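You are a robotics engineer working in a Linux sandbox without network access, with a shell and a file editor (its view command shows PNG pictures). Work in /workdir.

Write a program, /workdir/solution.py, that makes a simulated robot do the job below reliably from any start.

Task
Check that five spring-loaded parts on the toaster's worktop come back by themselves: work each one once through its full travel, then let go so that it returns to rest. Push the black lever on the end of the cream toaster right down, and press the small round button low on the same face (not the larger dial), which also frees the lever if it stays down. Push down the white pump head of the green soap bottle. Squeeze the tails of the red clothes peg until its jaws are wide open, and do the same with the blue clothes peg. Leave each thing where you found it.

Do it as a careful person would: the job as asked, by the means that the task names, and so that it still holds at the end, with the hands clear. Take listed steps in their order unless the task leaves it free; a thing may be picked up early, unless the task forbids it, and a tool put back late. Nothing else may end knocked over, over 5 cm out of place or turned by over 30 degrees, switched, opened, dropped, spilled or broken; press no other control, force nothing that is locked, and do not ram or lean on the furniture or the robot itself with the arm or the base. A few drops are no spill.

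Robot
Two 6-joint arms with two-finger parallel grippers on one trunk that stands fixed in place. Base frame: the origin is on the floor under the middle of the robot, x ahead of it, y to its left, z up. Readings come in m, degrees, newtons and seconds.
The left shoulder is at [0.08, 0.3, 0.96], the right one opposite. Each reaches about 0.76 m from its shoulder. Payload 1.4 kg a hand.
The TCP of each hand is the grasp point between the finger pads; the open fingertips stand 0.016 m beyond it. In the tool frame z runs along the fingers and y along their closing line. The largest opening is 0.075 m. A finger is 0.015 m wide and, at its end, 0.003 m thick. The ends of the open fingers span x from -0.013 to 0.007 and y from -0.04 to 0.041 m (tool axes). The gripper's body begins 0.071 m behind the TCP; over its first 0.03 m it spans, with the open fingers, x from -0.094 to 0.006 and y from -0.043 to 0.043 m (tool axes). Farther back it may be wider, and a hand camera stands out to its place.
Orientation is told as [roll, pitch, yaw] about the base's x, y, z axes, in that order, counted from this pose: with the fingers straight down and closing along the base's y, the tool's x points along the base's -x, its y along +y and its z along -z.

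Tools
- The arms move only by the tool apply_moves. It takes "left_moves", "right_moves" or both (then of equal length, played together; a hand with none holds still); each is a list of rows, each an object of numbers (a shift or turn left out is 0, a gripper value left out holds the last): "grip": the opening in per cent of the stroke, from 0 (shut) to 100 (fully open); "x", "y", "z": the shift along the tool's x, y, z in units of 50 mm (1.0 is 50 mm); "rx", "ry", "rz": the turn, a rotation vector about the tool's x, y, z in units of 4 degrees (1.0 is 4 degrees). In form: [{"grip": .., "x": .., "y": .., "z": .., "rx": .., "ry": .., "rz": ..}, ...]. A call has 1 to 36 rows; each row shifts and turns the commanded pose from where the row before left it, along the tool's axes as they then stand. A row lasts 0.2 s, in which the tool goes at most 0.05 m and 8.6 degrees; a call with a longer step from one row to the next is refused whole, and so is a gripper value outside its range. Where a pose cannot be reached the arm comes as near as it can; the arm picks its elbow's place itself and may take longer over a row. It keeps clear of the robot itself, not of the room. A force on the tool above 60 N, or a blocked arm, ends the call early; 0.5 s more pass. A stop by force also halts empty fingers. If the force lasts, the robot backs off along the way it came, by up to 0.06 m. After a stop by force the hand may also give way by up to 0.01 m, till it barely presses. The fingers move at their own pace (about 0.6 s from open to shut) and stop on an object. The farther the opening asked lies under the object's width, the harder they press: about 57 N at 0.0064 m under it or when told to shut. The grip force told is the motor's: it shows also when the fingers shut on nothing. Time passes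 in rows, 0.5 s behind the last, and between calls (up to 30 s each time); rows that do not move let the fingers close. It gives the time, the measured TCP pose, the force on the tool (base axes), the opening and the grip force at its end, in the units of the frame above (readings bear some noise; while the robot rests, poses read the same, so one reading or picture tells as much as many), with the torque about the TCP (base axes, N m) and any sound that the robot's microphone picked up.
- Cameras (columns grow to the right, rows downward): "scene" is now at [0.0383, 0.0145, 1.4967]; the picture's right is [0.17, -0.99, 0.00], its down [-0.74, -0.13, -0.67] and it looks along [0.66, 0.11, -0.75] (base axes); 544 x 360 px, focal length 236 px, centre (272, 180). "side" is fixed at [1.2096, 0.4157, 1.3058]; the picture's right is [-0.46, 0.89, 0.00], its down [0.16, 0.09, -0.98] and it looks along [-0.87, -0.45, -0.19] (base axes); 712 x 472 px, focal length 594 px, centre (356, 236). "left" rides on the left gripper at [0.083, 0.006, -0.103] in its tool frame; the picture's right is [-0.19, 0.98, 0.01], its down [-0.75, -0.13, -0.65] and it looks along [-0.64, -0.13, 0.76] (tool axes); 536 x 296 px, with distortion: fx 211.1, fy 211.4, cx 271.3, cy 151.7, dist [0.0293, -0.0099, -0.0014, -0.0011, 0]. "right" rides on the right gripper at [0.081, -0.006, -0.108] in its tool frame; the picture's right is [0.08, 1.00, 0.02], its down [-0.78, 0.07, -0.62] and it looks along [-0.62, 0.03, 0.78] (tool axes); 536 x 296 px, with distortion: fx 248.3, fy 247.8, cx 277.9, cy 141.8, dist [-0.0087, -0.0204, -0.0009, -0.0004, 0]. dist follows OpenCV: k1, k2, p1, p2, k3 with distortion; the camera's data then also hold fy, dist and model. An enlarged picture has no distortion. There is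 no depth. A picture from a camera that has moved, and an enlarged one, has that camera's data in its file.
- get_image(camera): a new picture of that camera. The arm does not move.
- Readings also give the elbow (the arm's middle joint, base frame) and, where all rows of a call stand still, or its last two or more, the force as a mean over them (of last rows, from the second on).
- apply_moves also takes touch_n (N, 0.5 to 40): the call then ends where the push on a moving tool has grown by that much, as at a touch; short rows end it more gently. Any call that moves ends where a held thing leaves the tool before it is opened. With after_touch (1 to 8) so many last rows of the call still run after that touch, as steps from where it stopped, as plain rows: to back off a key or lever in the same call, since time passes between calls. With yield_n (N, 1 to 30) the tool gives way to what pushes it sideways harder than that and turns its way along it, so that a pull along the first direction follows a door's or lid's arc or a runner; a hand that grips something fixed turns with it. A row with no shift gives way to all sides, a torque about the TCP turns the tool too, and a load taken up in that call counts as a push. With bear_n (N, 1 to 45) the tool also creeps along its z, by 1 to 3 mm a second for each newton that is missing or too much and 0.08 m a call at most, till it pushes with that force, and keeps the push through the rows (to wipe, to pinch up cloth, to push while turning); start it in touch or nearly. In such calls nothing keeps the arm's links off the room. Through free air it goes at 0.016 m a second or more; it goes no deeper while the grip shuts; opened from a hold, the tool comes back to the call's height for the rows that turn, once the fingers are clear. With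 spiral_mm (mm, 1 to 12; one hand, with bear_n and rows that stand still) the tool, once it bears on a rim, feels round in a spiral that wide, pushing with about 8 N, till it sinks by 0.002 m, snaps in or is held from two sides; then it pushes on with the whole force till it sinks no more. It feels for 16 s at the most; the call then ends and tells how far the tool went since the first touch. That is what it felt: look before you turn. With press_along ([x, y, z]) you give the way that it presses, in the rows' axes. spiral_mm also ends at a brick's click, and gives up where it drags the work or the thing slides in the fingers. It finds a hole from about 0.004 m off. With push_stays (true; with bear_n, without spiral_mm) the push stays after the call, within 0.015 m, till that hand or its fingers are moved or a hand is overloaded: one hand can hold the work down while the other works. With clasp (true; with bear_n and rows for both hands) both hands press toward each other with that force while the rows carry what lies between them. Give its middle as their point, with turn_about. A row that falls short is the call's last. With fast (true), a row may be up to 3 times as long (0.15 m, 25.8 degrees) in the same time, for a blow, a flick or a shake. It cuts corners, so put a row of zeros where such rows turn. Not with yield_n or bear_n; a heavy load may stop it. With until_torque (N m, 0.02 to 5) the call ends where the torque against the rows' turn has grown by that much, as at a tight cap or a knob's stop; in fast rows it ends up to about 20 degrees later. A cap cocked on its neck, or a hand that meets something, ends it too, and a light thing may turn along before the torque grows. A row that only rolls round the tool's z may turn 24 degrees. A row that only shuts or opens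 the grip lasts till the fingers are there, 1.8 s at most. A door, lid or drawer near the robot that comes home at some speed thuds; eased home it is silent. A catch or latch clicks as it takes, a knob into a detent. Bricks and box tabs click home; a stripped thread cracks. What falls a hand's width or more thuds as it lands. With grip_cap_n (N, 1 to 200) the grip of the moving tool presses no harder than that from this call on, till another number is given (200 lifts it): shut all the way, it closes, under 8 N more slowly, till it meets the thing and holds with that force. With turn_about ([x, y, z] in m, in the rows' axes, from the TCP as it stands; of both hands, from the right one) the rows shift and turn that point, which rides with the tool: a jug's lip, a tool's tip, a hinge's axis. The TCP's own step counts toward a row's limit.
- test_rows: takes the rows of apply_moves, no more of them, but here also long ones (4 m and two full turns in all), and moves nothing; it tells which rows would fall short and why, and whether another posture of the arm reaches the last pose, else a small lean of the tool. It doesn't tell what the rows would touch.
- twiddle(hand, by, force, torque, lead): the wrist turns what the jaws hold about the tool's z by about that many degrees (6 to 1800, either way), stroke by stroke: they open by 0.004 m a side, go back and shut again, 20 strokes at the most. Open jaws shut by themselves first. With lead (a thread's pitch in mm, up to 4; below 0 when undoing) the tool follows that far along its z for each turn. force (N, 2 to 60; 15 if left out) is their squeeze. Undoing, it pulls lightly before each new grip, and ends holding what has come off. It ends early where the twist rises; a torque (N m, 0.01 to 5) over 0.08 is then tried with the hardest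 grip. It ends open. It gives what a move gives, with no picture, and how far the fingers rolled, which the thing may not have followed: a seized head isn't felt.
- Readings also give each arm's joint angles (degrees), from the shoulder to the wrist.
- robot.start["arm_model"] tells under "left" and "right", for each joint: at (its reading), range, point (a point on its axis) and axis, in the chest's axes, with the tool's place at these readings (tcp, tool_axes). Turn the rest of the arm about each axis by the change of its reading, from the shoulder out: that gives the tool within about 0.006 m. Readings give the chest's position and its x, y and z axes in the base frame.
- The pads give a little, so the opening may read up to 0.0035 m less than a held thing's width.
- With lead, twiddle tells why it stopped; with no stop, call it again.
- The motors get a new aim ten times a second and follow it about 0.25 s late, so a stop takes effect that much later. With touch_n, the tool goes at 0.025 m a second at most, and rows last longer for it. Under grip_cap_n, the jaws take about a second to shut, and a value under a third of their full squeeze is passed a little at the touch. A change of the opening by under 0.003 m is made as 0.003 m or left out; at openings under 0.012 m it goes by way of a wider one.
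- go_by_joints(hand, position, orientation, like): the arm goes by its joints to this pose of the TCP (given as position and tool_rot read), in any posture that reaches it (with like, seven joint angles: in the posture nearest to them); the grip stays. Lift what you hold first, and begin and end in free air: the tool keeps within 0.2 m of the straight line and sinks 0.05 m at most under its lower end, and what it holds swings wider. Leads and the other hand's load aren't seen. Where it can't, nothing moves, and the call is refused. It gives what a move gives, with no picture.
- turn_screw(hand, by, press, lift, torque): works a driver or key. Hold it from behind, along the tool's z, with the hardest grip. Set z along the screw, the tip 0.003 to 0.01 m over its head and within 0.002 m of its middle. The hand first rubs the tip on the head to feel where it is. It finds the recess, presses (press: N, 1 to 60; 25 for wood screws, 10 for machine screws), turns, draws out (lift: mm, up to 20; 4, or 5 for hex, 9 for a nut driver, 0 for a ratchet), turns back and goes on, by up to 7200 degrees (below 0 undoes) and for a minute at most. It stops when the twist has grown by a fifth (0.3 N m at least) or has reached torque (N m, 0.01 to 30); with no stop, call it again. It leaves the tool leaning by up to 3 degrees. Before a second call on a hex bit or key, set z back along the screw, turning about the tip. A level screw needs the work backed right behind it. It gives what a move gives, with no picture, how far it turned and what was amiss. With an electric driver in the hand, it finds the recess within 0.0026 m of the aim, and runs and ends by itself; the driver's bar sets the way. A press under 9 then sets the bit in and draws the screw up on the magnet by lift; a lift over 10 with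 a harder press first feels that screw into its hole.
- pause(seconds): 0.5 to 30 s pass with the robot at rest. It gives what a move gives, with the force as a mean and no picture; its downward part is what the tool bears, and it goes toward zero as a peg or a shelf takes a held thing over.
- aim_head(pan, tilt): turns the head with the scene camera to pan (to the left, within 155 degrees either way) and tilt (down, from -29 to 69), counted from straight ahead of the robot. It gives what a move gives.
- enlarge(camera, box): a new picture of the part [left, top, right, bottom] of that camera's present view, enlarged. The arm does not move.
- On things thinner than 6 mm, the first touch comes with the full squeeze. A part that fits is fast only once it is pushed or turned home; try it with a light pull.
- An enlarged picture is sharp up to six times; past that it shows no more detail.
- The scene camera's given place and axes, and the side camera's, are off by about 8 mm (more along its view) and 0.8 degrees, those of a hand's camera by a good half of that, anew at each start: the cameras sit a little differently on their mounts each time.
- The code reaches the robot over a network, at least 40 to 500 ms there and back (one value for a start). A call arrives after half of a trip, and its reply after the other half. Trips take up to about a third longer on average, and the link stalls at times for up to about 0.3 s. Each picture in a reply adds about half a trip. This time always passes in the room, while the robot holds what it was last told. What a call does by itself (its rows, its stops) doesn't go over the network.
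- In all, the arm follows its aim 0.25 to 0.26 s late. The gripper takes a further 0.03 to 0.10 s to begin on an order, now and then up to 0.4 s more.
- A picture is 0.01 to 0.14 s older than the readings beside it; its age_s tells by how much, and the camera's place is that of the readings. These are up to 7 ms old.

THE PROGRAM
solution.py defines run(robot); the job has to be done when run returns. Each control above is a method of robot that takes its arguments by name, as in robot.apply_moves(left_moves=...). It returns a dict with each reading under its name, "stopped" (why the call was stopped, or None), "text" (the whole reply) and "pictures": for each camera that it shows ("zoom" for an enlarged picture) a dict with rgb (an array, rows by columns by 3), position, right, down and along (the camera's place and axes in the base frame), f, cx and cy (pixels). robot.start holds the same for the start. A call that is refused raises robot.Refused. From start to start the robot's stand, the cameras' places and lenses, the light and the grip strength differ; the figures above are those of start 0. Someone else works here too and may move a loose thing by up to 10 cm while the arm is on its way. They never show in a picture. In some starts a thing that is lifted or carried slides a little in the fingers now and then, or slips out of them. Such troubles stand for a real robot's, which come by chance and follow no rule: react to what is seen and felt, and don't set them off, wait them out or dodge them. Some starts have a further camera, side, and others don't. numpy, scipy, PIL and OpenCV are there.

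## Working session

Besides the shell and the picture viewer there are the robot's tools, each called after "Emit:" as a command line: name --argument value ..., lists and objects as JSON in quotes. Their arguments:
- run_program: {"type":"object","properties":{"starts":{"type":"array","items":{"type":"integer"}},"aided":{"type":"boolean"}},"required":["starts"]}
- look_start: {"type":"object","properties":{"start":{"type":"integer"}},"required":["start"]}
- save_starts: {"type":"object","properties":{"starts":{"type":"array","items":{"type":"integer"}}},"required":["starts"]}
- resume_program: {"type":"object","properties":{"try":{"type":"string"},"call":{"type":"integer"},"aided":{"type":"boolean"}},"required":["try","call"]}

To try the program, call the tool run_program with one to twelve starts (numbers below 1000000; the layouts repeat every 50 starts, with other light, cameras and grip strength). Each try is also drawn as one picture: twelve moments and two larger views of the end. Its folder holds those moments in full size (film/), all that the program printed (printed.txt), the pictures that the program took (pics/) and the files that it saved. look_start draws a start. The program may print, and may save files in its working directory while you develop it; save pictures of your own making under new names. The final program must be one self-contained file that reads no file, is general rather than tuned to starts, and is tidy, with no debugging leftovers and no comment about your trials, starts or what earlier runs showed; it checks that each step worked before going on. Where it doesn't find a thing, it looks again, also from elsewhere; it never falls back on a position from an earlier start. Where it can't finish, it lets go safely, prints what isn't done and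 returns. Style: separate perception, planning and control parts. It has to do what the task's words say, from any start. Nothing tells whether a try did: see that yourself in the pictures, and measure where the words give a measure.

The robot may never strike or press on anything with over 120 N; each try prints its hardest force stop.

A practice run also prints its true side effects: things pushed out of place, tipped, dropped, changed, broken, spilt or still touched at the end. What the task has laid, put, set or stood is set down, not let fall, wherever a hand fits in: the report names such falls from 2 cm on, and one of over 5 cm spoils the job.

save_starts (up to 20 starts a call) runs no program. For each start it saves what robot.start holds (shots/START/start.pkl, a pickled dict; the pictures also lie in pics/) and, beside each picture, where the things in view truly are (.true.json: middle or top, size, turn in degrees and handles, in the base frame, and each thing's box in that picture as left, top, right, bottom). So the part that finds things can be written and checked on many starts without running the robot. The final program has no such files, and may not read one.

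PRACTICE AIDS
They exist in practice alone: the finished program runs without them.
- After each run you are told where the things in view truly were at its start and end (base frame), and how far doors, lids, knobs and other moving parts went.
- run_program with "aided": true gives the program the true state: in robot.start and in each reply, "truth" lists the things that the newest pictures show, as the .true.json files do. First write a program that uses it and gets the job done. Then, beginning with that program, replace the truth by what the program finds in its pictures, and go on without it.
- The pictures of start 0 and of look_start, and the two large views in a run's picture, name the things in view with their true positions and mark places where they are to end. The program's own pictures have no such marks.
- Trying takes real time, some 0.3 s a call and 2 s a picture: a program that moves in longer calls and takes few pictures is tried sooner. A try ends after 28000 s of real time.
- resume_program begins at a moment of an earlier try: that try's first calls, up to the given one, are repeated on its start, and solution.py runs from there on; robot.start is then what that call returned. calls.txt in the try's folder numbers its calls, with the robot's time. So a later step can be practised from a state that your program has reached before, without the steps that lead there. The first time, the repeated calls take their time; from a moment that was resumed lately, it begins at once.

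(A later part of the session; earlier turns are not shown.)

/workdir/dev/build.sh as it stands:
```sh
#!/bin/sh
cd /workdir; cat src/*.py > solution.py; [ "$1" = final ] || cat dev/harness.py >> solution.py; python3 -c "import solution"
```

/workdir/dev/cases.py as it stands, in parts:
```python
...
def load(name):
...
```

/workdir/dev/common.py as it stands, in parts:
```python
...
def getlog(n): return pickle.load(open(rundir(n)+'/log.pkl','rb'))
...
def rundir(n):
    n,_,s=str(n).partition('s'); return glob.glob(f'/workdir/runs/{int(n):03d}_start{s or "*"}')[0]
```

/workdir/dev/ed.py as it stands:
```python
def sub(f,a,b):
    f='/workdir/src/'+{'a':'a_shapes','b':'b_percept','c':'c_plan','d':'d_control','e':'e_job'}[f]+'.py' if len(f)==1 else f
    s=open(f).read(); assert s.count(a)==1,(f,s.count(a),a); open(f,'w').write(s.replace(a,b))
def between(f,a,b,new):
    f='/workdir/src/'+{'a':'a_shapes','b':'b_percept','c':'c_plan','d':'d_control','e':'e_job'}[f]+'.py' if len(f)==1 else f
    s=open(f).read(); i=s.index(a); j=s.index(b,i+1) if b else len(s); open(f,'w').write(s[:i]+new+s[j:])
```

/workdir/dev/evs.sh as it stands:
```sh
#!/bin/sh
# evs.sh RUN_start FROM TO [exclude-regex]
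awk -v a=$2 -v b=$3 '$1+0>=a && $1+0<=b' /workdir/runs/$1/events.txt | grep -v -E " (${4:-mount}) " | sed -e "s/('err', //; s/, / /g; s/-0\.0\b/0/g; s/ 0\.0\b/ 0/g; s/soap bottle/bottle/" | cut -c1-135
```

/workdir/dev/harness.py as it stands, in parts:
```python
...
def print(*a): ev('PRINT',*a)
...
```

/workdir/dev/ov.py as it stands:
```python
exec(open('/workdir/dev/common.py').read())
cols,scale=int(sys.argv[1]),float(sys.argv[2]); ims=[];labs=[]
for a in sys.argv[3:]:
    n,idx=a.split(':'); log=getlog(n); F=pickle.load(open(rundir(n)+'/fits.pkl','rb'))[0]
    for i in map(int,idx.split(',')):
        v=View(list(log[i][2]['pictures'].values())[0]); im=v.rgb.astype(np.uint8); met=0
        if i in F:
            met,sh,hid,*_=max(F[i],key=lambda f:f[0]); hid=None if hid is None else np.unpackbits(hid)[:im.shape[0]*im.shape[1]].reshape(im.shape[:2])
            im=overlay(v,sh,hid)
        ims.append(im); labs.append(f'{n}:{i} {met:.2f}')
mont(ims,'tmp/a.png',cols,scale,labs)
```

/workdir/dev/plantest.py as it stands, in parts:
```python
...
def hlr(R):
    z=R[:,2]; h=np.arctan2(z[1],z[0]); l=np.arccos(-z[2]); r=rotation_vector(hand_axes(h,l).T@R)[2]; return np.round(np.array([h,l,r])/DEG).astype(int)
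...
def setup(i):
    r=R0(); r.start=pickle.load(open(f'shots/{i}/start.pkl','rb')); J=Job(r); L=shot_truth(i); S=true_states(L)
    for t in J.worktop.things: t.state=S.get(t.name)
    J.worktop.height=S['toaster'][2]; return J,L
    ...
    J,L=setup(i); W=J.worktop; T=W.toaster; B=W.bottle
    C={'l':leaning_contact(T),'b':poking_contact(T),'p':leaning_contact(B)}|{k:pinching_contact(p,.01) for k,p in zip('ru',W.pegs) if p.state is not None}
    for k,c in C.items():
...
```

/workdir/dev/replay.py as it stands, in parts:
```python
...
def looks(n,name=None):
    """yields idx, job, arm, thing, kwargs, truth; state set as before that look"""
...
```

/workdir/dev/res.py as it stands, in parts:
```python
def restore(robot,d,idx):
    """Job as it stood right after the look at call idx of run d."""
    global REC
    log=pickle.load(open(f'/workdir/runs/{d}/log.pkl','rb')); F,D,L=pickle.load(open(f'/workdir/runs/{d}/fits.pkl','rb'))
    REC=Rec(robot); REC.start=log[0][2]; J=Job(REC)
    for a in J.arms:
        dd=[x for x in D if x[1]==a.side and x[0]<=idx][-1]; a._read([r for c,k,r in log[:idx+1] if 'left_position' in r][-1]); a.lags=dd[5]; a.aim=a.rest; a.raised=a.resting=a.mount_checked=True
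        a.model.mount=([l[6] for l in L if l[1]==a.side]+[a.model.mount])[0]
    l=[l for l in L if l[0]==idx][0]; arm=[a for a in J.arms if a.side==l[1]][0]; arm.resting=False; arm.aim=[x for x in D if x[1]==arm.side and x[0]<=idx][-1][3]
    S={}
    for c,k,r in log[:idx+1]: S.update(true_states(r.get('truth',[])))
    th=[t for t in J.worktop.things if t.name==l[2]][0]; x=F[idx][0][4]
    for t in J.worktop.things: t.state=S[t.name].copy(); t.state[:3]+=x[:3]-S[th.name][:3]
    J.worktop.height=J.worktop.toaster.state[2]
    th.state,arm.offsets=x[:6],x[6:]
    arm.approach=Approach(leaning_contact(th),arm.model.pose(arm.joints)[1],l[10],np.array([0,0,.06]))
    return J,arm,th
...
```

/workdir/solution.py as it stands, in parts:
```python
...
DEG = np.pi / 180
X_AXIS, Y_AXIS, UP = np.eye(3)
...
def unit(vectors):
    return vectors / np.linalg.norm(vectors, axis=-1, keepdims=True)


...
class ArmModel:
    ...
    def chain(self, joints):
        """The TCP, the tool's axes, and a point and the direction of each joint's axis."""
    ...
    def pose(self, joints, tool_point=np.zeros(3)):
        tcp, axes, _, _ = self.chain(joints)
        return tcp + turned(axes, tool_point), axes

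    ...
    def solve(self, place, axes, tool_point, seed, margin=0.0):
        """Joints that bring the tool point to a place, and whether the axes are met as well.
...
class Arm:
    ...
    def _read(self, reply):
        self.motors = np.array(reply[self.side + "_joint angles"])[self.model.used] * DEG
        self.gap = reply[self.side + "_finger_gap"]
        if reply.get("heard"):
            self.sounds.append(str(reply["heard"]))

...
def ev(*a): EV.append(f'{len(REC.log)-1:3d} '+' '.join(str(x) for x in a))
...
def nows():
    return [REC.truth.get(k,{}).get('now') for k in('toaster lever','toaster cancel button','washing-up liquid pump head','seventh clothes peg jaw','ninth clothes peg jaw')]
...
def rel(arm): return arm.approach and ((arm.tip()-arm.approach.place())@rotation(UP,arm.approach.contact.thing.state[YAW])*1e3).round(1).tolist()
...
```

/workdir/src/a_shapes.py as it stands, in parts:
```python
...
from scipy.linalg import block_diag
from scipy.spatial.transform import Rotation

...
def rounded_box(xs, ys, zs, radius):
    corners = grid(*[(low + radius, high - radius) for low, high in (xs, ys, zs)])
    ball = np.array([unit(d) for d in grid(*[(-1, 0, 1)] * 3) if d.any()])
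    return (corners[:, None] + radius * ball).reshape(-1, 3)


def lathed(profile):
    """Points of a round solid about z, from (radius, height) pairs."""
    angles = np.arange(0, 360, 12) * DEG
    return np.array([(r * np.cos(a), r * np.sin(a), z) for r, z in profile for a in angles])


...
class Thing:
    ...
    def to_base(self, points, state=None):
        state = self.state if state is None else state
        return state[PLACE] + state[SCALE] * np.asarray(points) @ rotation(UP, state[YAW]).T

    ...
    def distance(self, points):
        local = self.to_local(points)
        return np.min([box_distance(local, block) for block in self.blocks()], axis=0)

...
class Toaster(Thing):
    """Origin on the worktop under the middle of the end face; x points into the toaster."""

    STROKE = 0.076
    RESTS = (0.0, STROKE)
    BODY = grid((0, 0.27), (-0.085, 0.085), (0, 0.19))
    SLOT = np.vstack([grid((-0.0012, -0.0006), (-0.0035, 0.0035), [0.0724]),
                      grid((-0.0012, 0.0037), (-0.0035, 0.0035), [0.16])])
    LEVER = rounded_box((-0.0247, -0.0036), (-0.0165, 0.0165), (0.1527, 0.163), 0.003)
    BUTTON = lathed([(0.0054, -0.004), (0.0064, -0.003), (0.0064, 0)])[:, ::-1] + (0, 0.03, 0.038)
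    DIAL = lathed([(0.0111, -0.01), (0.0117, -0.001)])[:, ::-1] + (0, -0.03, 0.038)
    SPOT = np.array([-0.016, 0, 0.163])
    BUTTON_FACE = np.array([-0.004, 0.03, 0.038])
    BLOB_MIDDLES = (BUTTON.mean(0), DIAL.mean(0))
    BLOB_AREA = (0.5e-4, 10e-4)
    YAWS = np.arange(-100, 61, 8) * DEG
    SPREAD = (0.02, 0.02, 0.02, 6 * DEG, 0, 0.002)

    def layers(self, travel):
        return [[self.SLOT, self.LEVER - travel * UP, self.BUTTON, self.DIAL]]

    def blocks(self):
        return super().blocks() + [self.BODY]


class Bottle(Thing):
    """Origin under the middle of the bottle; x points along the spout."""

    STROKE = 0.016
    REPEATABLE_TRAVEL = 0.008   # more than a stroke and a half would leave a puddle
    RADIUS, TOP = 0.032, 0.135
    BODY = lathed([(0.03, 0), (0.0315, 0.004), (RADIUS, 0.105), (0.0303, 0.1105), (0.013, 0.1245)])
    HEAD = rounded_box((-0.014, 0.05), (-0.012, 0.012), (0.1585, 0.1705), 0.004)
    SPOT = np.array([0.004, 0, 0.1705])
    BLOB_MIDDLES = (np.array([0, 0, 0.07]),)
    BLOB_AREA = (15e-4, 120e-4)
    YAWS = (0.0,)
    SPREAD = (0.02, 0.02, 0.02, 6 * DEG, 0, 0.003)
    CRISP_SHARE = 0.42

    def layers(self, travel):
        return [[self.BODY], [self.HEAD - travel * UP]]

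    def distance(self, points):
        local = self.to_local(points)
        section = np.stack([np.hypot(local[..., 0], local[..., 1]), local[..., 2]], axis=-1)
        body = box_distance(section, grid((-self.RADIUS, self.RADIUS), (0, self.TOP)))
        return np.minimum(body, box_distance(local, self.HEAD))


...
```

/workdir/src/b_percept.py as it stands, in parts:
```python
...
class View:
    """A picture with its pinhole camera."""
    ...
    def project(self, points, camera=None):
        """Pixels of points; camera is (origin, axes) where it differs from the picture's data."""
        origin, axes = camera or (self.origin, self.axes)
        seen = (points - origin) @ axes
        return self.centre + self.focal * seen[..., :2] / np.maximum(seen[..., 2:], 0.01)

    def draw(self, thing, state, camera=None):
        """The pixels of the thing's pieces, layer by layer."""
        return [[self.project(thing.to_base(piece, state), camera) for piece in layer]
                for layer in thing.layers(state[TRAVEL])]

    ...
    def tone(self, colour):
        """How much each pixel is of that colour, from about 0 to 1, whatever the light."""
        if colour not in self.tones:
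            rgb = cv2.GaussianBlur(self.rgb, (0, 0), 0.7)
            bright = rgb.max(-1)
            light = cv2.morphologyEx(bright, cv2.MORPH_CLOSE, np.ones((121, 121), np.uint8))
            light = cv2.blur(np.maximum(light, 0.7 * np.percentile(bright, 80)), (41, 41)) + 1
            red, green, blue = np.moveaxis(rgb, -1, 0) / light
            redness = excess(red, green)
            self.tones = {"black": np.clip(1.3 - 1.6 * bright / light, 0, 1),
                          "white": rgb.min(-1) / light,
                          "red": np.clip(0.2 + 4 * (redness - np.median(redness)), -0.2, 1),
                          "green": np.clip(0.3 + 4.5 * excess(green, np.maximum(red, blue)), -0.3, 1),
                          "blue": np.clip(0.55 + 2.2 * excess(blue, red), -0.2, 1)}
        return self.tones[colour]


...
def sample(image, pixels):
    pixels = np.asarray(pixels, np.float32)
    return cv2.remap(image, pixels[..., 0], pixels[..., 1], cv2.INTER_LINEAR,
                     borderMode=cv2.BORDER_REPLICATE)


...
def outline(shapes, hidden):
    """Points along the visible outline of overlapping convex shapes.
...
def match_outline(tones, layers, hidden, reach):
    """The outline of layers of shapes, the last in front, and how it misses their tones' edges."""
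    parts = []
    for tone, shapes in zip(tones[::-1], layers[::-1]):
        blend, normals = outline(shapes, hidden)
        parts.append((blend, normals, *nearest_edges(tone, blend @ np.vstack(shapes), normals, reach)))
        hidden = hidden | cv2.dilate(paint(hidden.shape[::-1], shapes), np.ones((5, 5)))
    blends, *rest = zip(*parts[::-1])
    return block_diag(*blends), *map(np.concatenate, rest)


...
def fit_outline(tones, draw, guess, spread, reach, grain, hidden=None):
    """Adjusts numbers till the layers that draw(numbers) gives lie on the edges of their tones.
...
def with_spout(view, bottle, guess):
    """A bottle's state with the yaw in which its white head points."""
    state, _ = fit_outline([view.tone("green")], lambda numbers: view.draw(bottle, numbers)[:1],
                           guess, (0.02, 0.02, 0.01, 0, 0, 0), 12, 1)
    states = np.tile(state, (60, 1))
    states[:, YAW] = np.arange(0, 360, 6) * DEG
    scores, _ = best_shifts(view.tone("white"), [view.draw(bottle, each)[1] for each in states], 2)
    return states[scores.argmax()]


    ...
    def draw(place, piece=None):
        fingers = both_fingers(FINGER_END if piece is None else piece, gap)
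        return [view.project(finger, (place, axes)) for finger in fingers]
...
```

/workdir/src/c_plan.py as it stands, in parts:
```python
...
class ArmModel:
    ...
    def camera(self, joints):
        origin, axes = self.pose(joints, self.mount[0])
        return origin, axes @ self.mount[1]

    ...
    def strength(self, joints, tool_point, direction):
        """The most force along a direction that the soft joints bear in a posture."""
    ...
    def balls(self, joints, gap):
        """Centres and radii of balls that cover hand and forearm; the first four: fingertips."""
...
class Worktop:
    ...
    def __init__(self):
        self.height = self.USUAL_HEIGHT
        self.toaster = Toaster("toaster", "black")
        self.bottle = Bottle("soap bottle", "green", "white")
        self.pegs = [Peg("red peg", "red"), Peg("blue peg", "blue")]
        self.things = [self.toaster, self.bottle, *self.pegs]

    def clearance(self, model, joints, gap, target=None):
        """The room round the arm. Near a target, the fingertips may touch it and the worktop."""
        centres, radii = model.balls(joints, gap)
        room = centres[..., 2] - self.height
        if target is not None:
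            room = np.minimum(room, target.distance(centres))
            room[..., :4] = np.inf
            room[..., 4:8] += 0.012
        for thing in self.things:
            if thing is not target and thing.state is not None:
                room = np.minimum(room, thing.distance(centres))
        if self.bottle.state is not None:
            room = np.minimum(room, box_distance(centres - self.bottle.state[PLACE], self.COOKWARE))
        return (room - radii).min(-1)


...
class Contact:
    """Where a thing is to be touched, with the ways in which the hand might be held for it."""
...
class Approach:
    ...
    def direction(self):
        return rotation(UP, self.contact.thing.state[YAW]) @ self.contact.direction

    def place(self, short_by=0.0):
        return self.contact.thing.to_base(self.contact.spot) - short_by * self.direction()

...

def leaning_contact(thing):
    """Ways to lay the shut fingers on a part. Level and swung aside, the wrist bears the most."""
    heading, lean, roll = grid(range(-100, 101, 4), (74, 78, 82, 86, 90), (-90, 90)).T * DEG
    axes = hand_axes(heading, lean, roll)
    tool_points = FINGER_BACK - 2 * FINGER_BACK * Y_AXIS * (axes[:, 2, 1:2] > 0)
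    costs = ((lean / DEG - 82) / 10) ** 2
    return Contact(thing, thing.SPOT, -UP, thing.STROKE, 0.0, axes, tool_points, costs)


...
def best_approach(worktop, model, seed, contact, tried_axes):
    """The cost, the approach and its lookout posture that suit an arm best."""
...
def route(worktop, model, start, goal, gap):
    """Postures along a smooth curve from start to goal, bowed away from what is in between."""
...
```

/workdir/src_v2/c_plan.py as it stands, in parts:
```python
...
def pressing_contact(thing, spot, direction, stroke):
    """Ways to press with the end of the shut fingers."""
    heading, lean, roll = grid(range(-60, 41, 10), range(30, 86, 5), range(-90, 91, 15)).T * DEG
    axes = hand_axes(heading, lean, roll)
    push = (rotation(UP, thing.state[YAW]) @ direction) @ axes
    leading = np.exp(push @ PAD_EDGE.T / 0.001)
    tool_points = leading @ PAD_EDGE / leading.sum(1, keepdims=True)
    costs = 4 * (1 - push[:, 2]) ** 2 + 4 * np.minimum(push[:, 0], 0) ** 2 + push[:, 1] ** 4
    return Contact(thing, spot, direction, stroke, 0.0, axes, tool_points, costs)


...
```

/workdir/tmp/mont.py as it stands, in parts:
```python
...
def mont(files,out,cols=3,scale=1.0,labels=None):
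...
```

```bash
cd /workdir && sh dev/evs.sh 015_start0 110 150; echo; sh dev/evs.sh 015_start6 78 108
```

```text
111 head toaster [0.98] [-16.9 -3.4 10.1 -1.6 0 -0.4])
112 head bottle [0.84] [-9.2 -3.6 10.7 -1.2 0 0.4])
113 head red peg [1.0 1.0 1.0] [-14.8 -1.0 10.1 -0.9 0.5 4.6])
114 head blue peg [0.99 0.99 1.0] [-15.6 -0.9 10.1 -0.9 -1.4 5.1])
114 plan bottle 19.1 [-60 82 -90] tipover -82 askew -5
114 plan bottle inf [-100 74 -90] tipover -74 askew -16
115 grip left 0 44.0 rel None [0 0 0 0 0]
117 look bottle [0.76] [-11.5 -7.5 1.8 0 0 0.4]) off [0.0 -0.8 -0.1 5.8 0.2 1.2] rel [-13.9 -56.6 58.0] trav 0.0004
118 go left miss [-0.9 1.2 4.9] rel [-0.9 -1.2 28.9]
119 look bottle [0.64] [-11.2 -4.4 3.5 0.1 0 0.4]) off [0.2 -0.5 0 5.9 -0.3 1.2] rel [4.8 -1.0 23.2] trav 0.0004
120 go left miss [-1.2 -3.1 -3.5] rel [3.3 -0.2 4.5]
121 look bottle [0.64] [-11.9 -4.0 3.2 0.1 0 0.4]) off [0.2 -0.6 0 6.1 -0.1 1.2] rel [3.2 0.9 4.6] trav 0.0004
122 go left miss [-0.1 -1.3 -3.5] rel [1.3 0.4 4.5]
123 look bottle [0.66] [-12.1 -3.7 3.4 0 0 0.4]) off [0.2 -0.5 0.1 6.0 -0.1 1.3] rel [1.6 0.8 3.8] trav 0.0004
124 bear 0 rel [1.7 0.7 0.6] F [8.9 -0.3 1.0] [0 0 0 0 0]
125 bear 2.0 rel [1.7 0.2 -1.7] F [-1.1 0.2 1.9] [0 0 0 0 0]
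126 bear 4.0 rel [1.7 0.4 -2.9] F [-10.4 -1.4 2.2] [0 0 0 0 0]
127 bear 6.0 rel [0.2 0.5 -4.5] F [-7.2 -0.5 4.7] [0 0 0 0 0]
128 bear 8.0 rel [1.1 1.0 -4.3] F [4.8 -0.8 8.3] [0 0 0 0 0]
129 bear 10.0 rel [0.9 1.2 -6.9] F [-6.9 0.6 10.2] [0 0 0.0001 0 0]
130 bear 12.0 rel [1.0 1.4 -8.2] F [4.4 0.2 12.9] [0 0 0.0014 0 0]
131 look bottle [0.62] [-11.5 -4.9 2.1 0 0 2.3]) off [0.2 -0.8 -0.1 5.7 -0.2 1.5] rel [-0.3 -0.1 -1.9] trav 0.0023
132 bear 14.0 rel [0.5 0.6 -5.3] F [-4.8 0 14.4] [0 0 0.0024 0 0]
133 bear 16.0 rel [0.3 0.2 -6.0] F [-2.8 -0.2 14.3] [0 0 0.0025 0 0]
134 bear 18.0 rel [0.3 0.3 -9.7] F [-2.2 0.4 17.8] [0 0 0.005 0 0]
135 look bottle [0.61] [-11.3 -5.4 1.4 0 0 5.7]) off [0.1 -1.0 -0.2 5.3 -0.3 1.4] rel [-0.4 -0.1 -5.5] trav 0.0057
136 bear 20.0 rel [1.0 0.3 -9.8] F [-0.8 1.1 20.4] [0 0 0.0061 0 0]
137 look bottle [0.61] [-10.9 -6.3 0.7 0 0 7.0]) off [0.1 -1.1 -0.3 5.2 -0.2 1.5] rel [-0.3 -0.4 -6.7] trav 0.007
138 bear 22.0 rel [-0.6 -0.3 -8.5] F [-1.2 0.2 21.6] [0 0 0.0064 0 0]
139 look bottle [0.61] [-10.4 -6.2 0.4 -0.1 0 7.3]) off [0.1 -1.2 -0.4 5.1 -0.2 1.3] rel [-0.2 -0.7 -7.0] trav 0.0073
140 bear 24.2 rel [-0.5 0.6 -14.3] F [-6.1 0.2 22.6] [0 0 0.0081 0 0]
141 bear 24.2 rel [-0.4 -0.5 -8.9] F [2.2 1.4 23.9] [0 0 0.0083 0 0]
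142 look bottle [0.6] [-10.6 -6.2 0.4 -0.1 0 9.2]) off [0.1 -1.2 -0.4 5.1 -0.2 1.5] rel [-0.5 -0.4 -9.1] trav 0.0092
143 bear 26.0 rel [-1.1 1.0 -17.6] F [-0.7 0.8 25.8] [0 0 0.0091 0 0]
144 bear 26.0 rel [-1.3 0.4 -16.3] F [2.0 -0.7 25.1] [0 0 0.0089 0 0]
145 look bottle [0.61] [-10.2 -6.1 -1.4 -0.1 0 9.8]) off [0.1 -1.5 -0.5 5.0 -0.3 1.5] rel [-0.7 -0.3 -9.7] trav 0.0098
145 PRINT the bottle is too stiff
145 DID push_down bottle False [('l' 26.0 0 [-0.7 -0.3 -9.7])] [0 0 0.0089 0 0]
146 bear 20.6 rel [-0.3 -1.7 -1.7] F [-6.9 0.7 23.0] [0 0 0.0075 0 0]
147 bear 16.0 rel [0.3 -1.9 5.2] F [0.2 1.4 18.0] [0 0 0.005 0 0]
148 bear 12.1 rel [0.1 -1.8 11.0] F [-6.6 1.1 11.8] [0 0 0.0019 0 0]
149 bear 8.8 rel [-0.9 -1.7 15.1] F [-8.0 0.5 8.4] [0 0 0 0 0]
150 bear 6.0 rel [-1.2 -2.1 17.0] F [-1.7 1.7 5.7] [0 0 0 0 0]

 79 look bottle [0.82] [-1.2 2.1 0.1 0.5 0 0.1]) off [-0.2 0.2 0 1.2 1.0 2.1] rel [29.0 -44.3 55.2] trav 0.0001
 80 go left miss [0.3 0.5 2.6] rel [-0.1 -0.5 26.6]
 81 look bottle [0.61] [-1.4 2.0 0.1 0.5 0 0.1]) off [-0.2 0.3 0 1.6 1.0 2.5] rel [-0.5 -0.7 24.7] trav 0.0001
 82 go left miss [0.8 -0.1 -1.5] rel [-0.8 -0.1 6.5]
 83 look bottle [0.61] [-2.6 0 0.5 1.0 0 0.1]) off [-0.2 0.4 0.1 1.6 0.1 3.4] rel [1.1 -1.1 5.9] trav 0.0001
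 84 bear 0 rel [0.5 -1.3 4.8] F [8.0 -0.2 1.2] [0 0 0 0 0]
 85 bear 2.0 rel [0.3 -1.8 3.5] F [-7.1 1.1 -0.3] [0 0 0 0 0]
 86 bear 4.0 rel [0.1 -1.4 2.0] F [-3.9 1.1 4.3] [0 0 0.0004 0 0]
 87 bear 6.0 rel [-0.3 -1.6 -2.5] F [5.2 1.2 6.9] [0 0 0.0047 0 0]
 88 bear 8.0 rel [-0.2 -1.9 -6.7] F [6.7 0.9 8.8] [0 0 0.0077 0 0]
 89 bear 10.0 rel [-0.3 -1.9 -13.1] F [1.6 1.0 10.7] [0 0 0.0115 0 0]
 90 bear 10.0 rel [-0.1 -1.7 -12.3] F [0.5 0.7 12.3] [0 0 0.0109 0 0]
 91 look bottle [0.54] [-6.9 0.8 -5.4 1.0 0 12.8]) off [-0.2 -0.1 0 4.2 1.1 3.8] rel [-5.9 -4.3 -6.8] trav 0.0128
 92 bear 12.0 rel [-1.4 -3.4 -9.2] F [0.1 0.6 12.4] [0 0 0.0134 0 0]
 93 look bottle [0.56] [-6.4 1.3 -6.9 1.0 0 11.3]) off [-0.2 -0.2 -0.1 4.9 1.4 3.6] rel [-3.5 -4.0 -8.3] trav 0.0113
 94 bear 14.0 rel [-2.6 -4.5 -11.7] F [2.0 1.2 15.6] [0 0 0.016 0 0]
 95 look bottle [0.59] [-6.3 2.9 -9.0 0.8 0 12.8]) off [-0.2 -0.4 -0.1 6.0 2.0 3.2] rel [-4.1 -3.8 -10.8] trav 0.0128
 96 bear 16.0 rel [-4.7 -4.7 -12.1] F [-2.7 1.2 17.5] [0 0 0.016 0 0]
 97 look bottle [0.57] [-5.4 2.1 -9.9 0.7 0 12.9]) off [-0.2 -0.5 -0.1 6.3 2.0 2.5] rel [-3.9 -4.1 -10.6] trav 0.0129
 98 bear 18.0 rel [-5.7 -4.5 -12.1] F [-1.9 0.2 18.5] [0 0 0.016 0 0]
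 99 look bottle [0.59] [-5.9 2.5 -12.2 0.7 0 14.0]) off [-0.2 -0.7 -0.2 7.3 2.1 1.9] rel [-5.9 -4.1 -10.6] trav 0.014
100 bear 20.0 rel [-4.7 -5.0 -13.8] F [2.8 0.1 19.6] [0 0 0.016 0 0]
101 look bottle [0.59] [-7.0 3.2 -13.6 0.8 0 13.6]) off [-0.2 -0.9 -0.2 7.7 2.1 1.8] rel [-5.8 -4.4 -11.0] trav 0.0136
102 bear 22.0 rel [-3.5 -6.0 -12.0] F [0.7 0 22.8] [0 0 0.016 0 0]
103 look bottle [0.59] [-5.9 4.2 -14.2 0.7 0 12.3]) off [-0.1 -1.0 -0.3 7.9 2.3 1.3] rel [-4.1 -5.0 -11.3] trav 0.0123
104 bear 24.0 rel [-6.0 -6.5 -20.1] F [1.2 0.2 25.9] [0 0 0.016 0 0]
105 bear 24.0 rel [-5.0 -6.7 -19.6] F [-2.0 1.0 25.8] [0 0 0.016 0 0]
106 look bottle [0.6] [-4.6 4.3 -16.7 0.5 0 12.9]) off [-0.1 -1.4 -0.4 8.2 2.7 1.2] rel [-4.1 -6.9 -12.8] trav 0.0129
106 PRINT the bottle is too stiff
106 DID push_down bottle False [('l' 24.0 0 [-4.1 -6.9 -12.8])] [0 0 0.016 0 0]
107 bear 18.9 rel [-8.4 -6.6 -4.5] F [-1.8 0.5 20.8] [0 0 0.016 0 0]
108 bear 14.6 rel [-5.4 -6.0 -0.1] F [0.3 0.7 15.9] [0 0 0.016 0 0]
```

```bash
cd /workdir && python3 dev/ov.py 3 0.62 15s6:83,91,106 15s0:123,131,145 && python3 -c "
from PIL import Image; print(Image.open('/workdir/tmp/a.png').size)"
```

```text
(996, 364)
```

View /workdir/tmp/a.png

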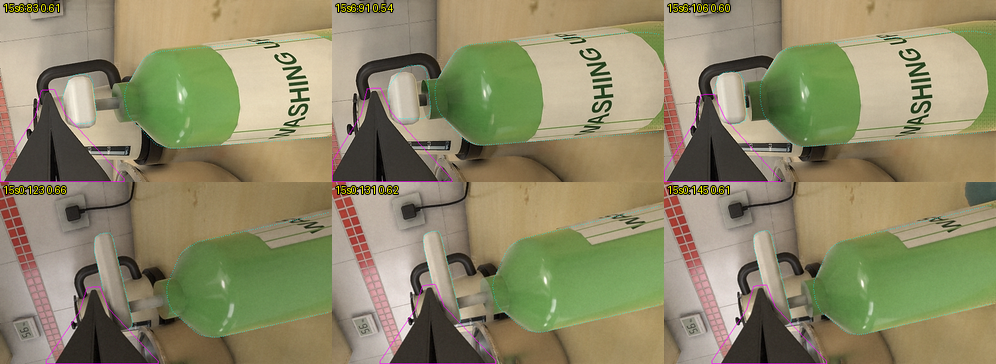

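```bash
cd /workdir && python3 dev/ov.py 2 1.3 15s6:83,91,95,106
```

```text
(no output)
```

View /workdir/tmp/a.png

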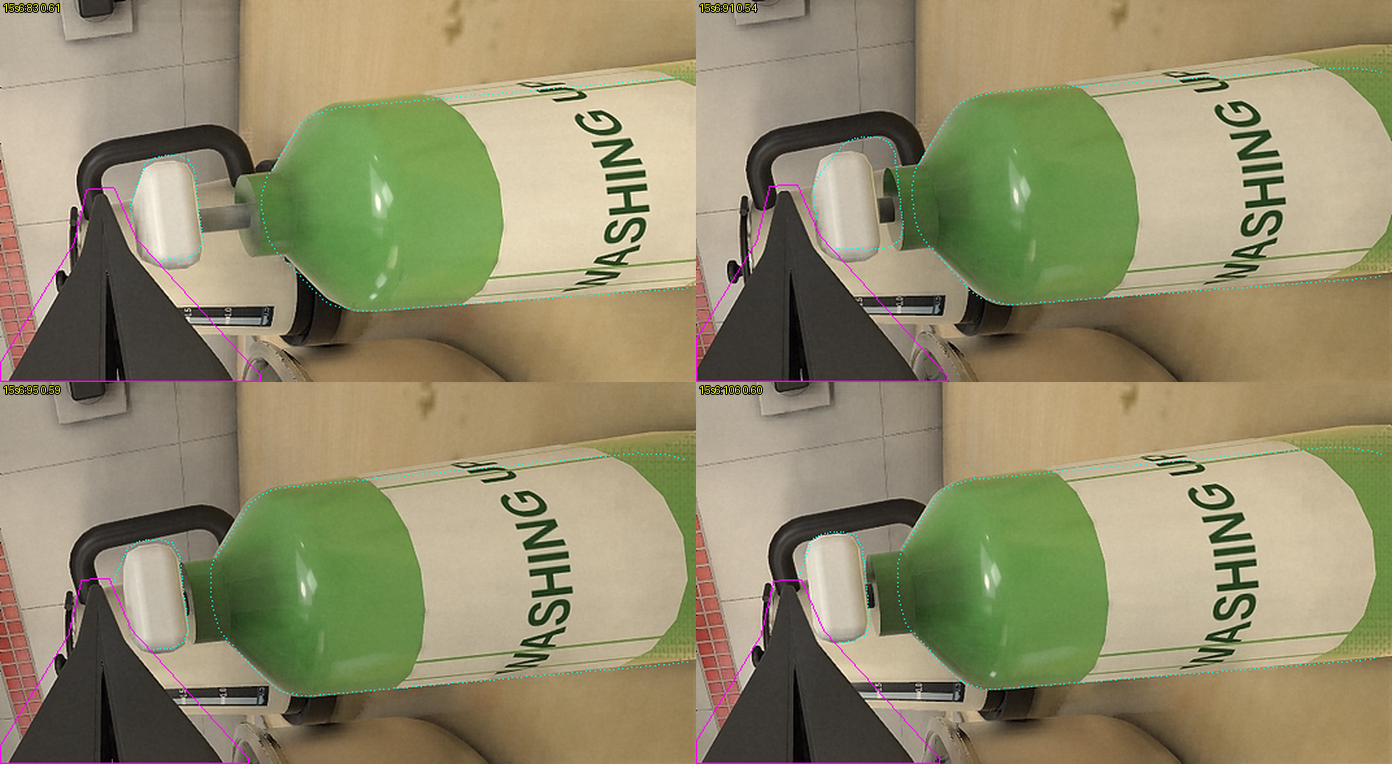

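```bash
cd /workdir && sh dev/build.sh && cat dev/res.py >> solution.py && cat >> solution.py <<'EOF'

@wrapped
def run(robot):
    J,arm,th=restore(robot,'015_start0',145)
    m=arm.model; ap=arm.approach
    def jac(q,tp):
        tcp,axes,points,hinges=m.chain(q); p=tcp+axes@tp
        return np.vstack([np.cross(hinges,p-points).T,hinges.T])
    Jv=jac(arm.joints,ap.tool_point)[:3]; Ja=jac(arm.aim,np.zeros(3))
    C=Jv/m.STIFFNESS@Jv.T
    v=np.linalg.solve(Jv@np.linalg.inv(Ja)[:,:3],C@-UP)
    ev('v per N',v,'aim',arm.aim/DEG,'motors',arm.motors/DEG)
    d=unit(v)@m.pose(arm.aim)[1]
    for n,rows in ((28,8),(32,10),(36,10)):
        r=REC.apply_moves(left_moves=[{}]*rows,bear_n=n,press_along=d.tolist(),push_stays=True); arm._read(r)
        ev(n,r['left_ft_force'],rel(arm),nows(),[l for l in r['text'].split('\n') if not l.startswith(('left_','right_','chest','head','time'))][:4])
        if r['stopped']: break
EOF
```

```text
(no output)
```

Emit:
resume_program --try "015_start0" --call 145 --aided true

```text
start 0: the program ran to its end; ended at 243 s after 3 calls; force stops 0; side effects: spilled 3 ml or g; soap pump head is still touched; picture: runs/018_start0/film.png
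truly, at the start (base frame, m): toaster lever middle [0.712, -0.245, 1.036], slid to -0.0 (shut 0.0, open 0.076); toaster cancel button middle [0.664, -0.146, 0.948], slid to -0.0 (shut 0.0, open 0.002); washing-up liquid pump head middle [0.675, 0.133, 1.074], slid to -0.0 (shut 0.0, open 0.016); seventh clothes peg jaw middle [0.559, -0.022, 0.915], turned to -0.0 degrees (shut 0.0, open 16.0); ninth clothes peg jaw middle [0.537, -0.092, 0.915], turned to -0.0 degrees (shut 0.0, open 16.0); toaster browning dial middle [0.617, -0.184, 0.948], turned to 100.0 degrees (shut 0.0, open 250.0); clothes peg middle [0.544, -0.088, 0.915], turned 39.0 degrees; washing-up liquid pump middle [0.68, 0.15, 0.978], turned -18.0 degrees; clothes peg middle [0.568, -0.02, 0.915], turned 20.0 degrees; toaster middle [0.732, -0.269, 1.005], turned -138.0 degrees
truly, at the end (base frame, m): toaster lever middle [0.712, -0.245, 1.036], slid to -0.0 (shut 0.0, open 0.076); toaster cancel button middle [0.664, -0.146, 0.948], slid to -0.0 (shut 0.0, open 0.002); washing-up liquid pump head middle [0.674, 0.133, 1.074], slid to -0.0 (shut 0.0, open 0.016); seventh clothes peg jaw middle [0.559, -0.022, 0.915], turned to -0.0 degrees (shut 0.0, open 16.0); ninth clothes peg jaw middle [0.537, -0.092, 0.915], turned to -0.0 degrees (shut 0.0, open 16.0); washing-up liquid pump middle [0.68, 0.15, 0.978], turned -19.0 degrees; clothes peg middle [0.568, -0.02, 0.915], turned 20.0 degrees; saucepan lid middle [0.943, 0.183, 1.025], turned 171.0 degrees; saucepan middle [0.861, 0.196, 0.959], turned 171.0 degrees; clothes peg middle [0.544, -0.088, 0.915], turned 39.0 degrees; kettle switch middle [0.944, 0.039, 0.948], turned to 0.0 degrees (shut 0.0, open 14.0); toaster browning dial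 middle [0.617, -0.184, 0.948], turned to 100.0 degrees (shut 0.0, open 250.0); toaster middle [0.732, -0.269, 1.005], turned -138.0 degrees; kettle middle [1.026, -0.017, 1.024], turned -138.0 degrees; kettle lid middle [1.048, 0.001, 1.125], turned to -0.0 degrees (shut 0.0, open 82.0); kettle base middle [1.05, 0.004, 0.922], turned -138.0 degrees
truly, parts that move: toaster lever slides from 0 (shut) to 76 (open) mm: -0 at the start, -0 to 75.9 on the way, -0 at the end; toaster cancel button slides from 0 (shut) to 2 (open) mm: -0 at the start, -0 to 2 on the way, -0 at the end; washing-up liquid pump head slides from 0 (shut) to 16 (open) mm: -0 at the start, -0 to 11.3 on the way, -0 at the end; seventh clothes peg jaw turns from 0 (shut) to 16 (open) degrees: -0 at the start, -0 to -0 on the way, -0 at the end; ninth clothes peg jaw turns from 0 (shut) to 16 (open) degrees: -0 at the start, -0 to -0 on the way, -0 at the end; toaster browning dial turns from 0 (shut) to 250 (open) degrees: 100 at the start, 100 to 100 on the way, 100 at the end; hood isolator switch turns from 0 (shut) to 50 (open) degrees: 0 at the start, 0 to 0 on the way, 0 at the end; oven isolator switch turns from 0 (shut) to 50 (open) degrees: 0 at the start, 0 to 0 on the way, 0 at the end
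```

```bash
cd /workdir && cut -c1-600 runs/018*/events.txt
```

```text
  0 v per N [-0.0018  0.0002 -0.0076] aim [-0.9244 65.9951 56.7749 14.1711 36.8627 68.7729] motors [-1.  55.4 49.7 -2.  31.1 73.9]
  1 28 [0.8, 1.1, 28.0] [-0.7, 0.0, -11.5] [-0.0, -0.0, 0.0099, -0.0, -0.0] ["left joints allow a turn about the tool's z of: [190.0, -50.0]"]
  2 32 [-2.0, 1.1, 30.1] [-1.6, 0.8, -15.0] [-0.0, -0.0, 0.0113, -0.0, -0.0] ["left joints allow a turn about the tool's z of: [190.0, -50.0]"]
  3 HEARD/STOP None stopped in row 10 (left hand): the arm was blocked (hand on something outside); the commanded pose is now the measured one
  3 36 [-10.4, 0.9, 4.4] [0.8, -3.9, 17.1] [-0.0, -0.0, -0.0, -0.0, -0.0] ["left joints allow a turn about the tool's z of: [190.0, -40.0]", 'stops so far: 1', 'stopped in row 10 (left hand): the arm was blocked (hand on something outside); the commanded pose is now the measured one']
```

```bash
cd /workdir && cat > tmp/label.py <<'EOF'
exec(open('/workdir/dev/replay.py').read())
ims=[]
for n in ('15s6','15s0','15s2','15s3','15s7','15s8'):
    log=getlog(n); F,D,L=pickle.load(open(rundir(n)+'/fits.pkl','rb'))
    for idx,J,arm,th,k,tr in looks(n,'soap'):
        x=F[idx][0][4]; v=View(log[idx][2]['pictures']['zoom']); cam=arm.model.camera(arm.motors+x[6:])
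        A=np.arange(0,360,1)*DEG; Z=np.arange(0.11,0,-0.0005)
        P=np.stack(np.broadcast_arrays(0.032*np.cos(A),0.032*np.sin(A),Z[:,None]),-1)
        W=th.to_base(P,x[:6]); px=v.project(W,cam); nrm=(W-x[:3])*[1,1,0]; vis=((cam[0]-W)*nrm).sum(-1)>0
        im=(sample(v.rgb,px)*vis[...,None]).astype(np.uint8)
        for z in range(0,110,10): im[220-2*z-1,::6]=(255,0,0)
        ims.append(im); break
mont(ims,'tmp/a.png',3,1.0,['']*len(ims))
EOF
python3 tmp/label.py
```

```text
(no output)
```

View /workdir/tmp/a.png

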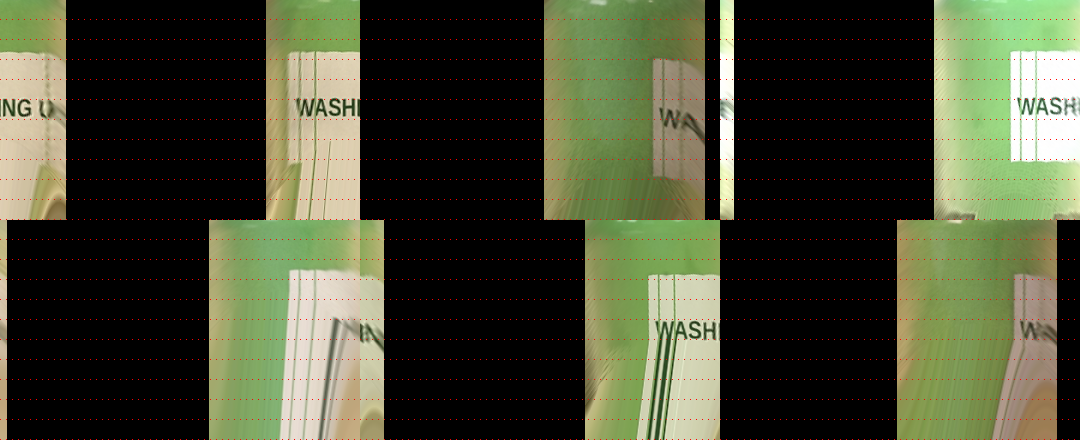

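```bash
cd /workdir && cp -r src src_v3 && cat > tmp/e1.py <<'EOF'
exec(open('/workdir/dev/ed.py').read())
sub('a','''def lathed(profile):
    """Points of a round solid about z, from (radius, height) pairs."""
    angles = np.arange(0, 360, 12) * DEG
    return np.array([(r * np.cos(a), r * np.sin(a), z) for r, z in profile for a in angles])
''','''def lathed(profile, degrees=range(0, 360, 12)):
    """Points of a round solid about z, from (radius, height) pairs."""
    angles = np.array(degrees) * DEG
    return np.array([(r * np.cos(a), r * np.sin(a), z) for r, z in profile for a in angles])
''')
sub('a','''    HEAD = rounded_box(''','''    LABEL = lathed([(RADIUS + 0.001, 0.027), (RADIUS + 0.001, 0.086)], range(-84, 85, 12))
    HEAD = rounded_box(''')
sub('a','''    SPOT = np.array([0.004, 0, 0.1705])
''','''    SPOTS = np.array([(0.003, 0, 0.1705), (0.037, 0, 0.1705)])
''')
sub('a','''    SPOT = np.array([-0.016, 0, 0.163])
''','''    SPOTS = np.array([(-0.016, 0, 0.163)])
''')
sub('b','''            self.tones = {"black"''','''            self.tones = {"mixed": None,
                          "black"''')
sub('b','''        blend, normals = outline(shapes, hidden)
        parts''','''        blend, normals = outline(shapes, hidden | (tone is None))
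        parts''')
sub('b','''    state, _ = fit_outline([view.tone("green")], lambda numbers: view.draw(bottle, numbers)[:1],
                           guess, (0.02, 0.02, 0.01, 0, 0, 0), 12, 1)''','''    state, _ = fit_outline([view.tone(colour) for colour in bottle.colours[:-1]],
                           lambda numbers: view.draw(bottle, numbers)[:-1],
                           guess, (0.02, 0.02, 0.01, 0, 0, 0), 12, 1)''')
sub('b','[view.draw(bottle, each)[1] for','[view.draw(bottle, each)[-1] for')
sub('c','"green", "white")','"green", "mixed", "white")')
sub('c','''        self.things = [self.toaster, self.bottle, *self.pegs]
''','''        self.things = [self.toaster, self.bottle, *self.pegs]
        self.busy_arms = {}     # the balls of each arm that bears on a thing, by its model
''')
sub('c','''            if thing is not target and thing.state is not None:
                room = np.minimum(room, thing.distance(centres))
''','''            if thing.state is not None and (target is None or thing.name != target.name):
                room = np.minimum(room, thing.distance(centres))
        for other, (other_centres, other_radii) in self.busy_arms.items():
            if other is not model:
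                between = cdist(centres.reshape(-1, 3), other_centres) - other_radii
                room = np.minimum(room, between.min(1).reshape(room.shape))
''')
sub('a','from scipy.spatial.transform','from scipy.spatial.distance import cdist\nfrom scipy.spatial.transform')
sub('c','def leaning_contact(thing):','def leaning_contact(thing, spot):')
sub('c','Contact(thing, thing.SPOT, ','Contact(thing, spot, ')
EOF
python3 tmp/e1.py; sed -i 's/leaning_contact(T)/leaning_contact(T,T.SPOTS[0])/; s/leaning_contact(B)/leaning_contact(B,B.SPOTS[0])/' dev/plantest.py; sed -i 's/leaning_contact(th)/leaning_contact(th,th.SPOTS[0])/' dev/res.py
cat > tmp/both.py <<'EOF'
exec(open('/workdir/dev/plantest.py').read().split("if __name__")[0])
for i in map(int,sys.argv[1:]):
    J,L=setup(i); W=J.worktop; B=W.bottle; out=[]
    for a,spot in zip(J.arms,B.SPOTS):
        c=leaning_contact(B,spot)
        cost,ap,q=best_approach(W,a.model,a.rest,c,[])
        d=np.linalg.norm(B.to_base(spot)-a.model.points[1])
        if not np.isfinite(cost): out.append(f'{a.side[0]} d={d:.2f} NONE'); continue
        qe,_=a.model.solve(ap.place(-c.stroke),ap.axes,ap.tool_point,q)
        out.append(f'{a.side[0]} d={d:.2f} S={a.model.strength(qe,ap.tool_point,ap.direction())} {hlr(ap.axes)}')
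        if a.side=='right': out.append(f'{np.round(qe/DEG).astype(int)} room {1e3*W.clearance(a.model,qe,0,B):.0f} {1e3*W.clearance(a.model,q,0):.0f} {1e3*W.clearance(a.model,route(W,a.model,a.rest,q,0),0).min():.0f}')
        W.busy_arms[a.model]=a.model.balls(qe,0)
    print(i,round(B.state[3]/DEG),*out)
EOF
python3 tmp/both.py $(seq 0 19)
```

```text
0 -108 l d=0.63 S=27 [-60  86 -90] r d=0.73 S=15 [ 24  86 -90] [ 41  62  42  -9 107 -89] room 13 61 61
1 -143 l d=0.60 S=30 [-68  82 -90] r d=0.68 S=21 [72 90 90] [ 23  65  40 -15  41  90] room 14 55 55
2 -163 l d=0.58 S=35 [-76  90 -90] r d=0.62 S=22 [64 74 90] [22 42 67  3 50 76] room 11 56 56
3 -151 l d=0.55 S=42 [-84  90 -90] r d=0.57 S=30 [ -4  82 -90] [ 53  33  86 -14 146 -78] room 12 54 54
4 -84 l d=0.56 S=40 [-76  90 -90] r d=0.64 S=21 [  8  82 -90] [ 48  44  69 -12 129 -83] room 10 57 57
5 -138 l d=0.66 S=22 [-56  82 -90] r d=0.68 S=18 [52 78 90] [19 53 48  3 57 82] room 14 55 55
6 -199 l d=0.66 S=23 [-60  86 -90] r d=0.70 NONE
7 -167 l d=0.60 S=30 [-76  82 -90] r d=0.63 S=23 [68 78 90] [20 48 59  0 44 77] room 12 57 57
8 -107 l d=0.61 S=30 [-72  86 -90] r d=0.66 S=21 [64 78 90] [19 54 49  4 46 78] room 12 57 57
9 -87 l d=0.52 S=45 [-68  90 -90] r d=0.67 S=21 [72 78 90] [28 56 43  7 47 79] room 12 57 57
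10 -140 l d=0.49 S=48 [-64  90 -90] r d=0.66 S=21 [76 78 90] [34 52 49  4 49 79] room 14 56 56
11 -103 l d=0.46 S=48 [-72  86 -90] r d=0.59 S=29 [92 74 90] [27 52 46 26 30 59] room 13 53 53
12 -145 l d=0.54 S=42 [-68  90 -90] r d=0.67 S=19 [68 78 90] [31 53 48  4 54 81] room 14 55 53
13 -108 l d=0.56 S=40 [-80  90 -90] r d=0.62 S=28 [-12  82 -90] [ 50  53  52   2 151 -75] room 13 58 58
14 -171 l d=0.58 S=36 [-76  90 -90] r d=0.63 S=23 [72 74 90] [23 51 50 12 43 72] room 13 57 57
15 -84 l d=0.56 S=38 [-68  90 -90] r d=0.68 S=21 [72 90 90] [ 24  65  42 -17  42  90] room 13 57 57
16 -106 l d=0.57 S=39 [-72  90 -90] r d=0.69 S=20 [68 86 90] [25 61 43 -9 47 86] room 13 58 58
17 -186 l d=0.51 S=48 [-80  90 -90] r d=0.60 S=30 [88 86 90] [ 26  45  71 -18  28  83] room 7 59 59
18 -138 l d=0.57 S=37 [-68  90 -90] r d=0.69 S=20 [72 90 90] [ 27  63  42 -14  45  90] room 14 60 60
19 -170 l d=0.51 S=48 [-72  90 -90] r d=0.65 S=27 [92 90 90] [ 29  64  41 -15  27  90] room 13 60 60
```

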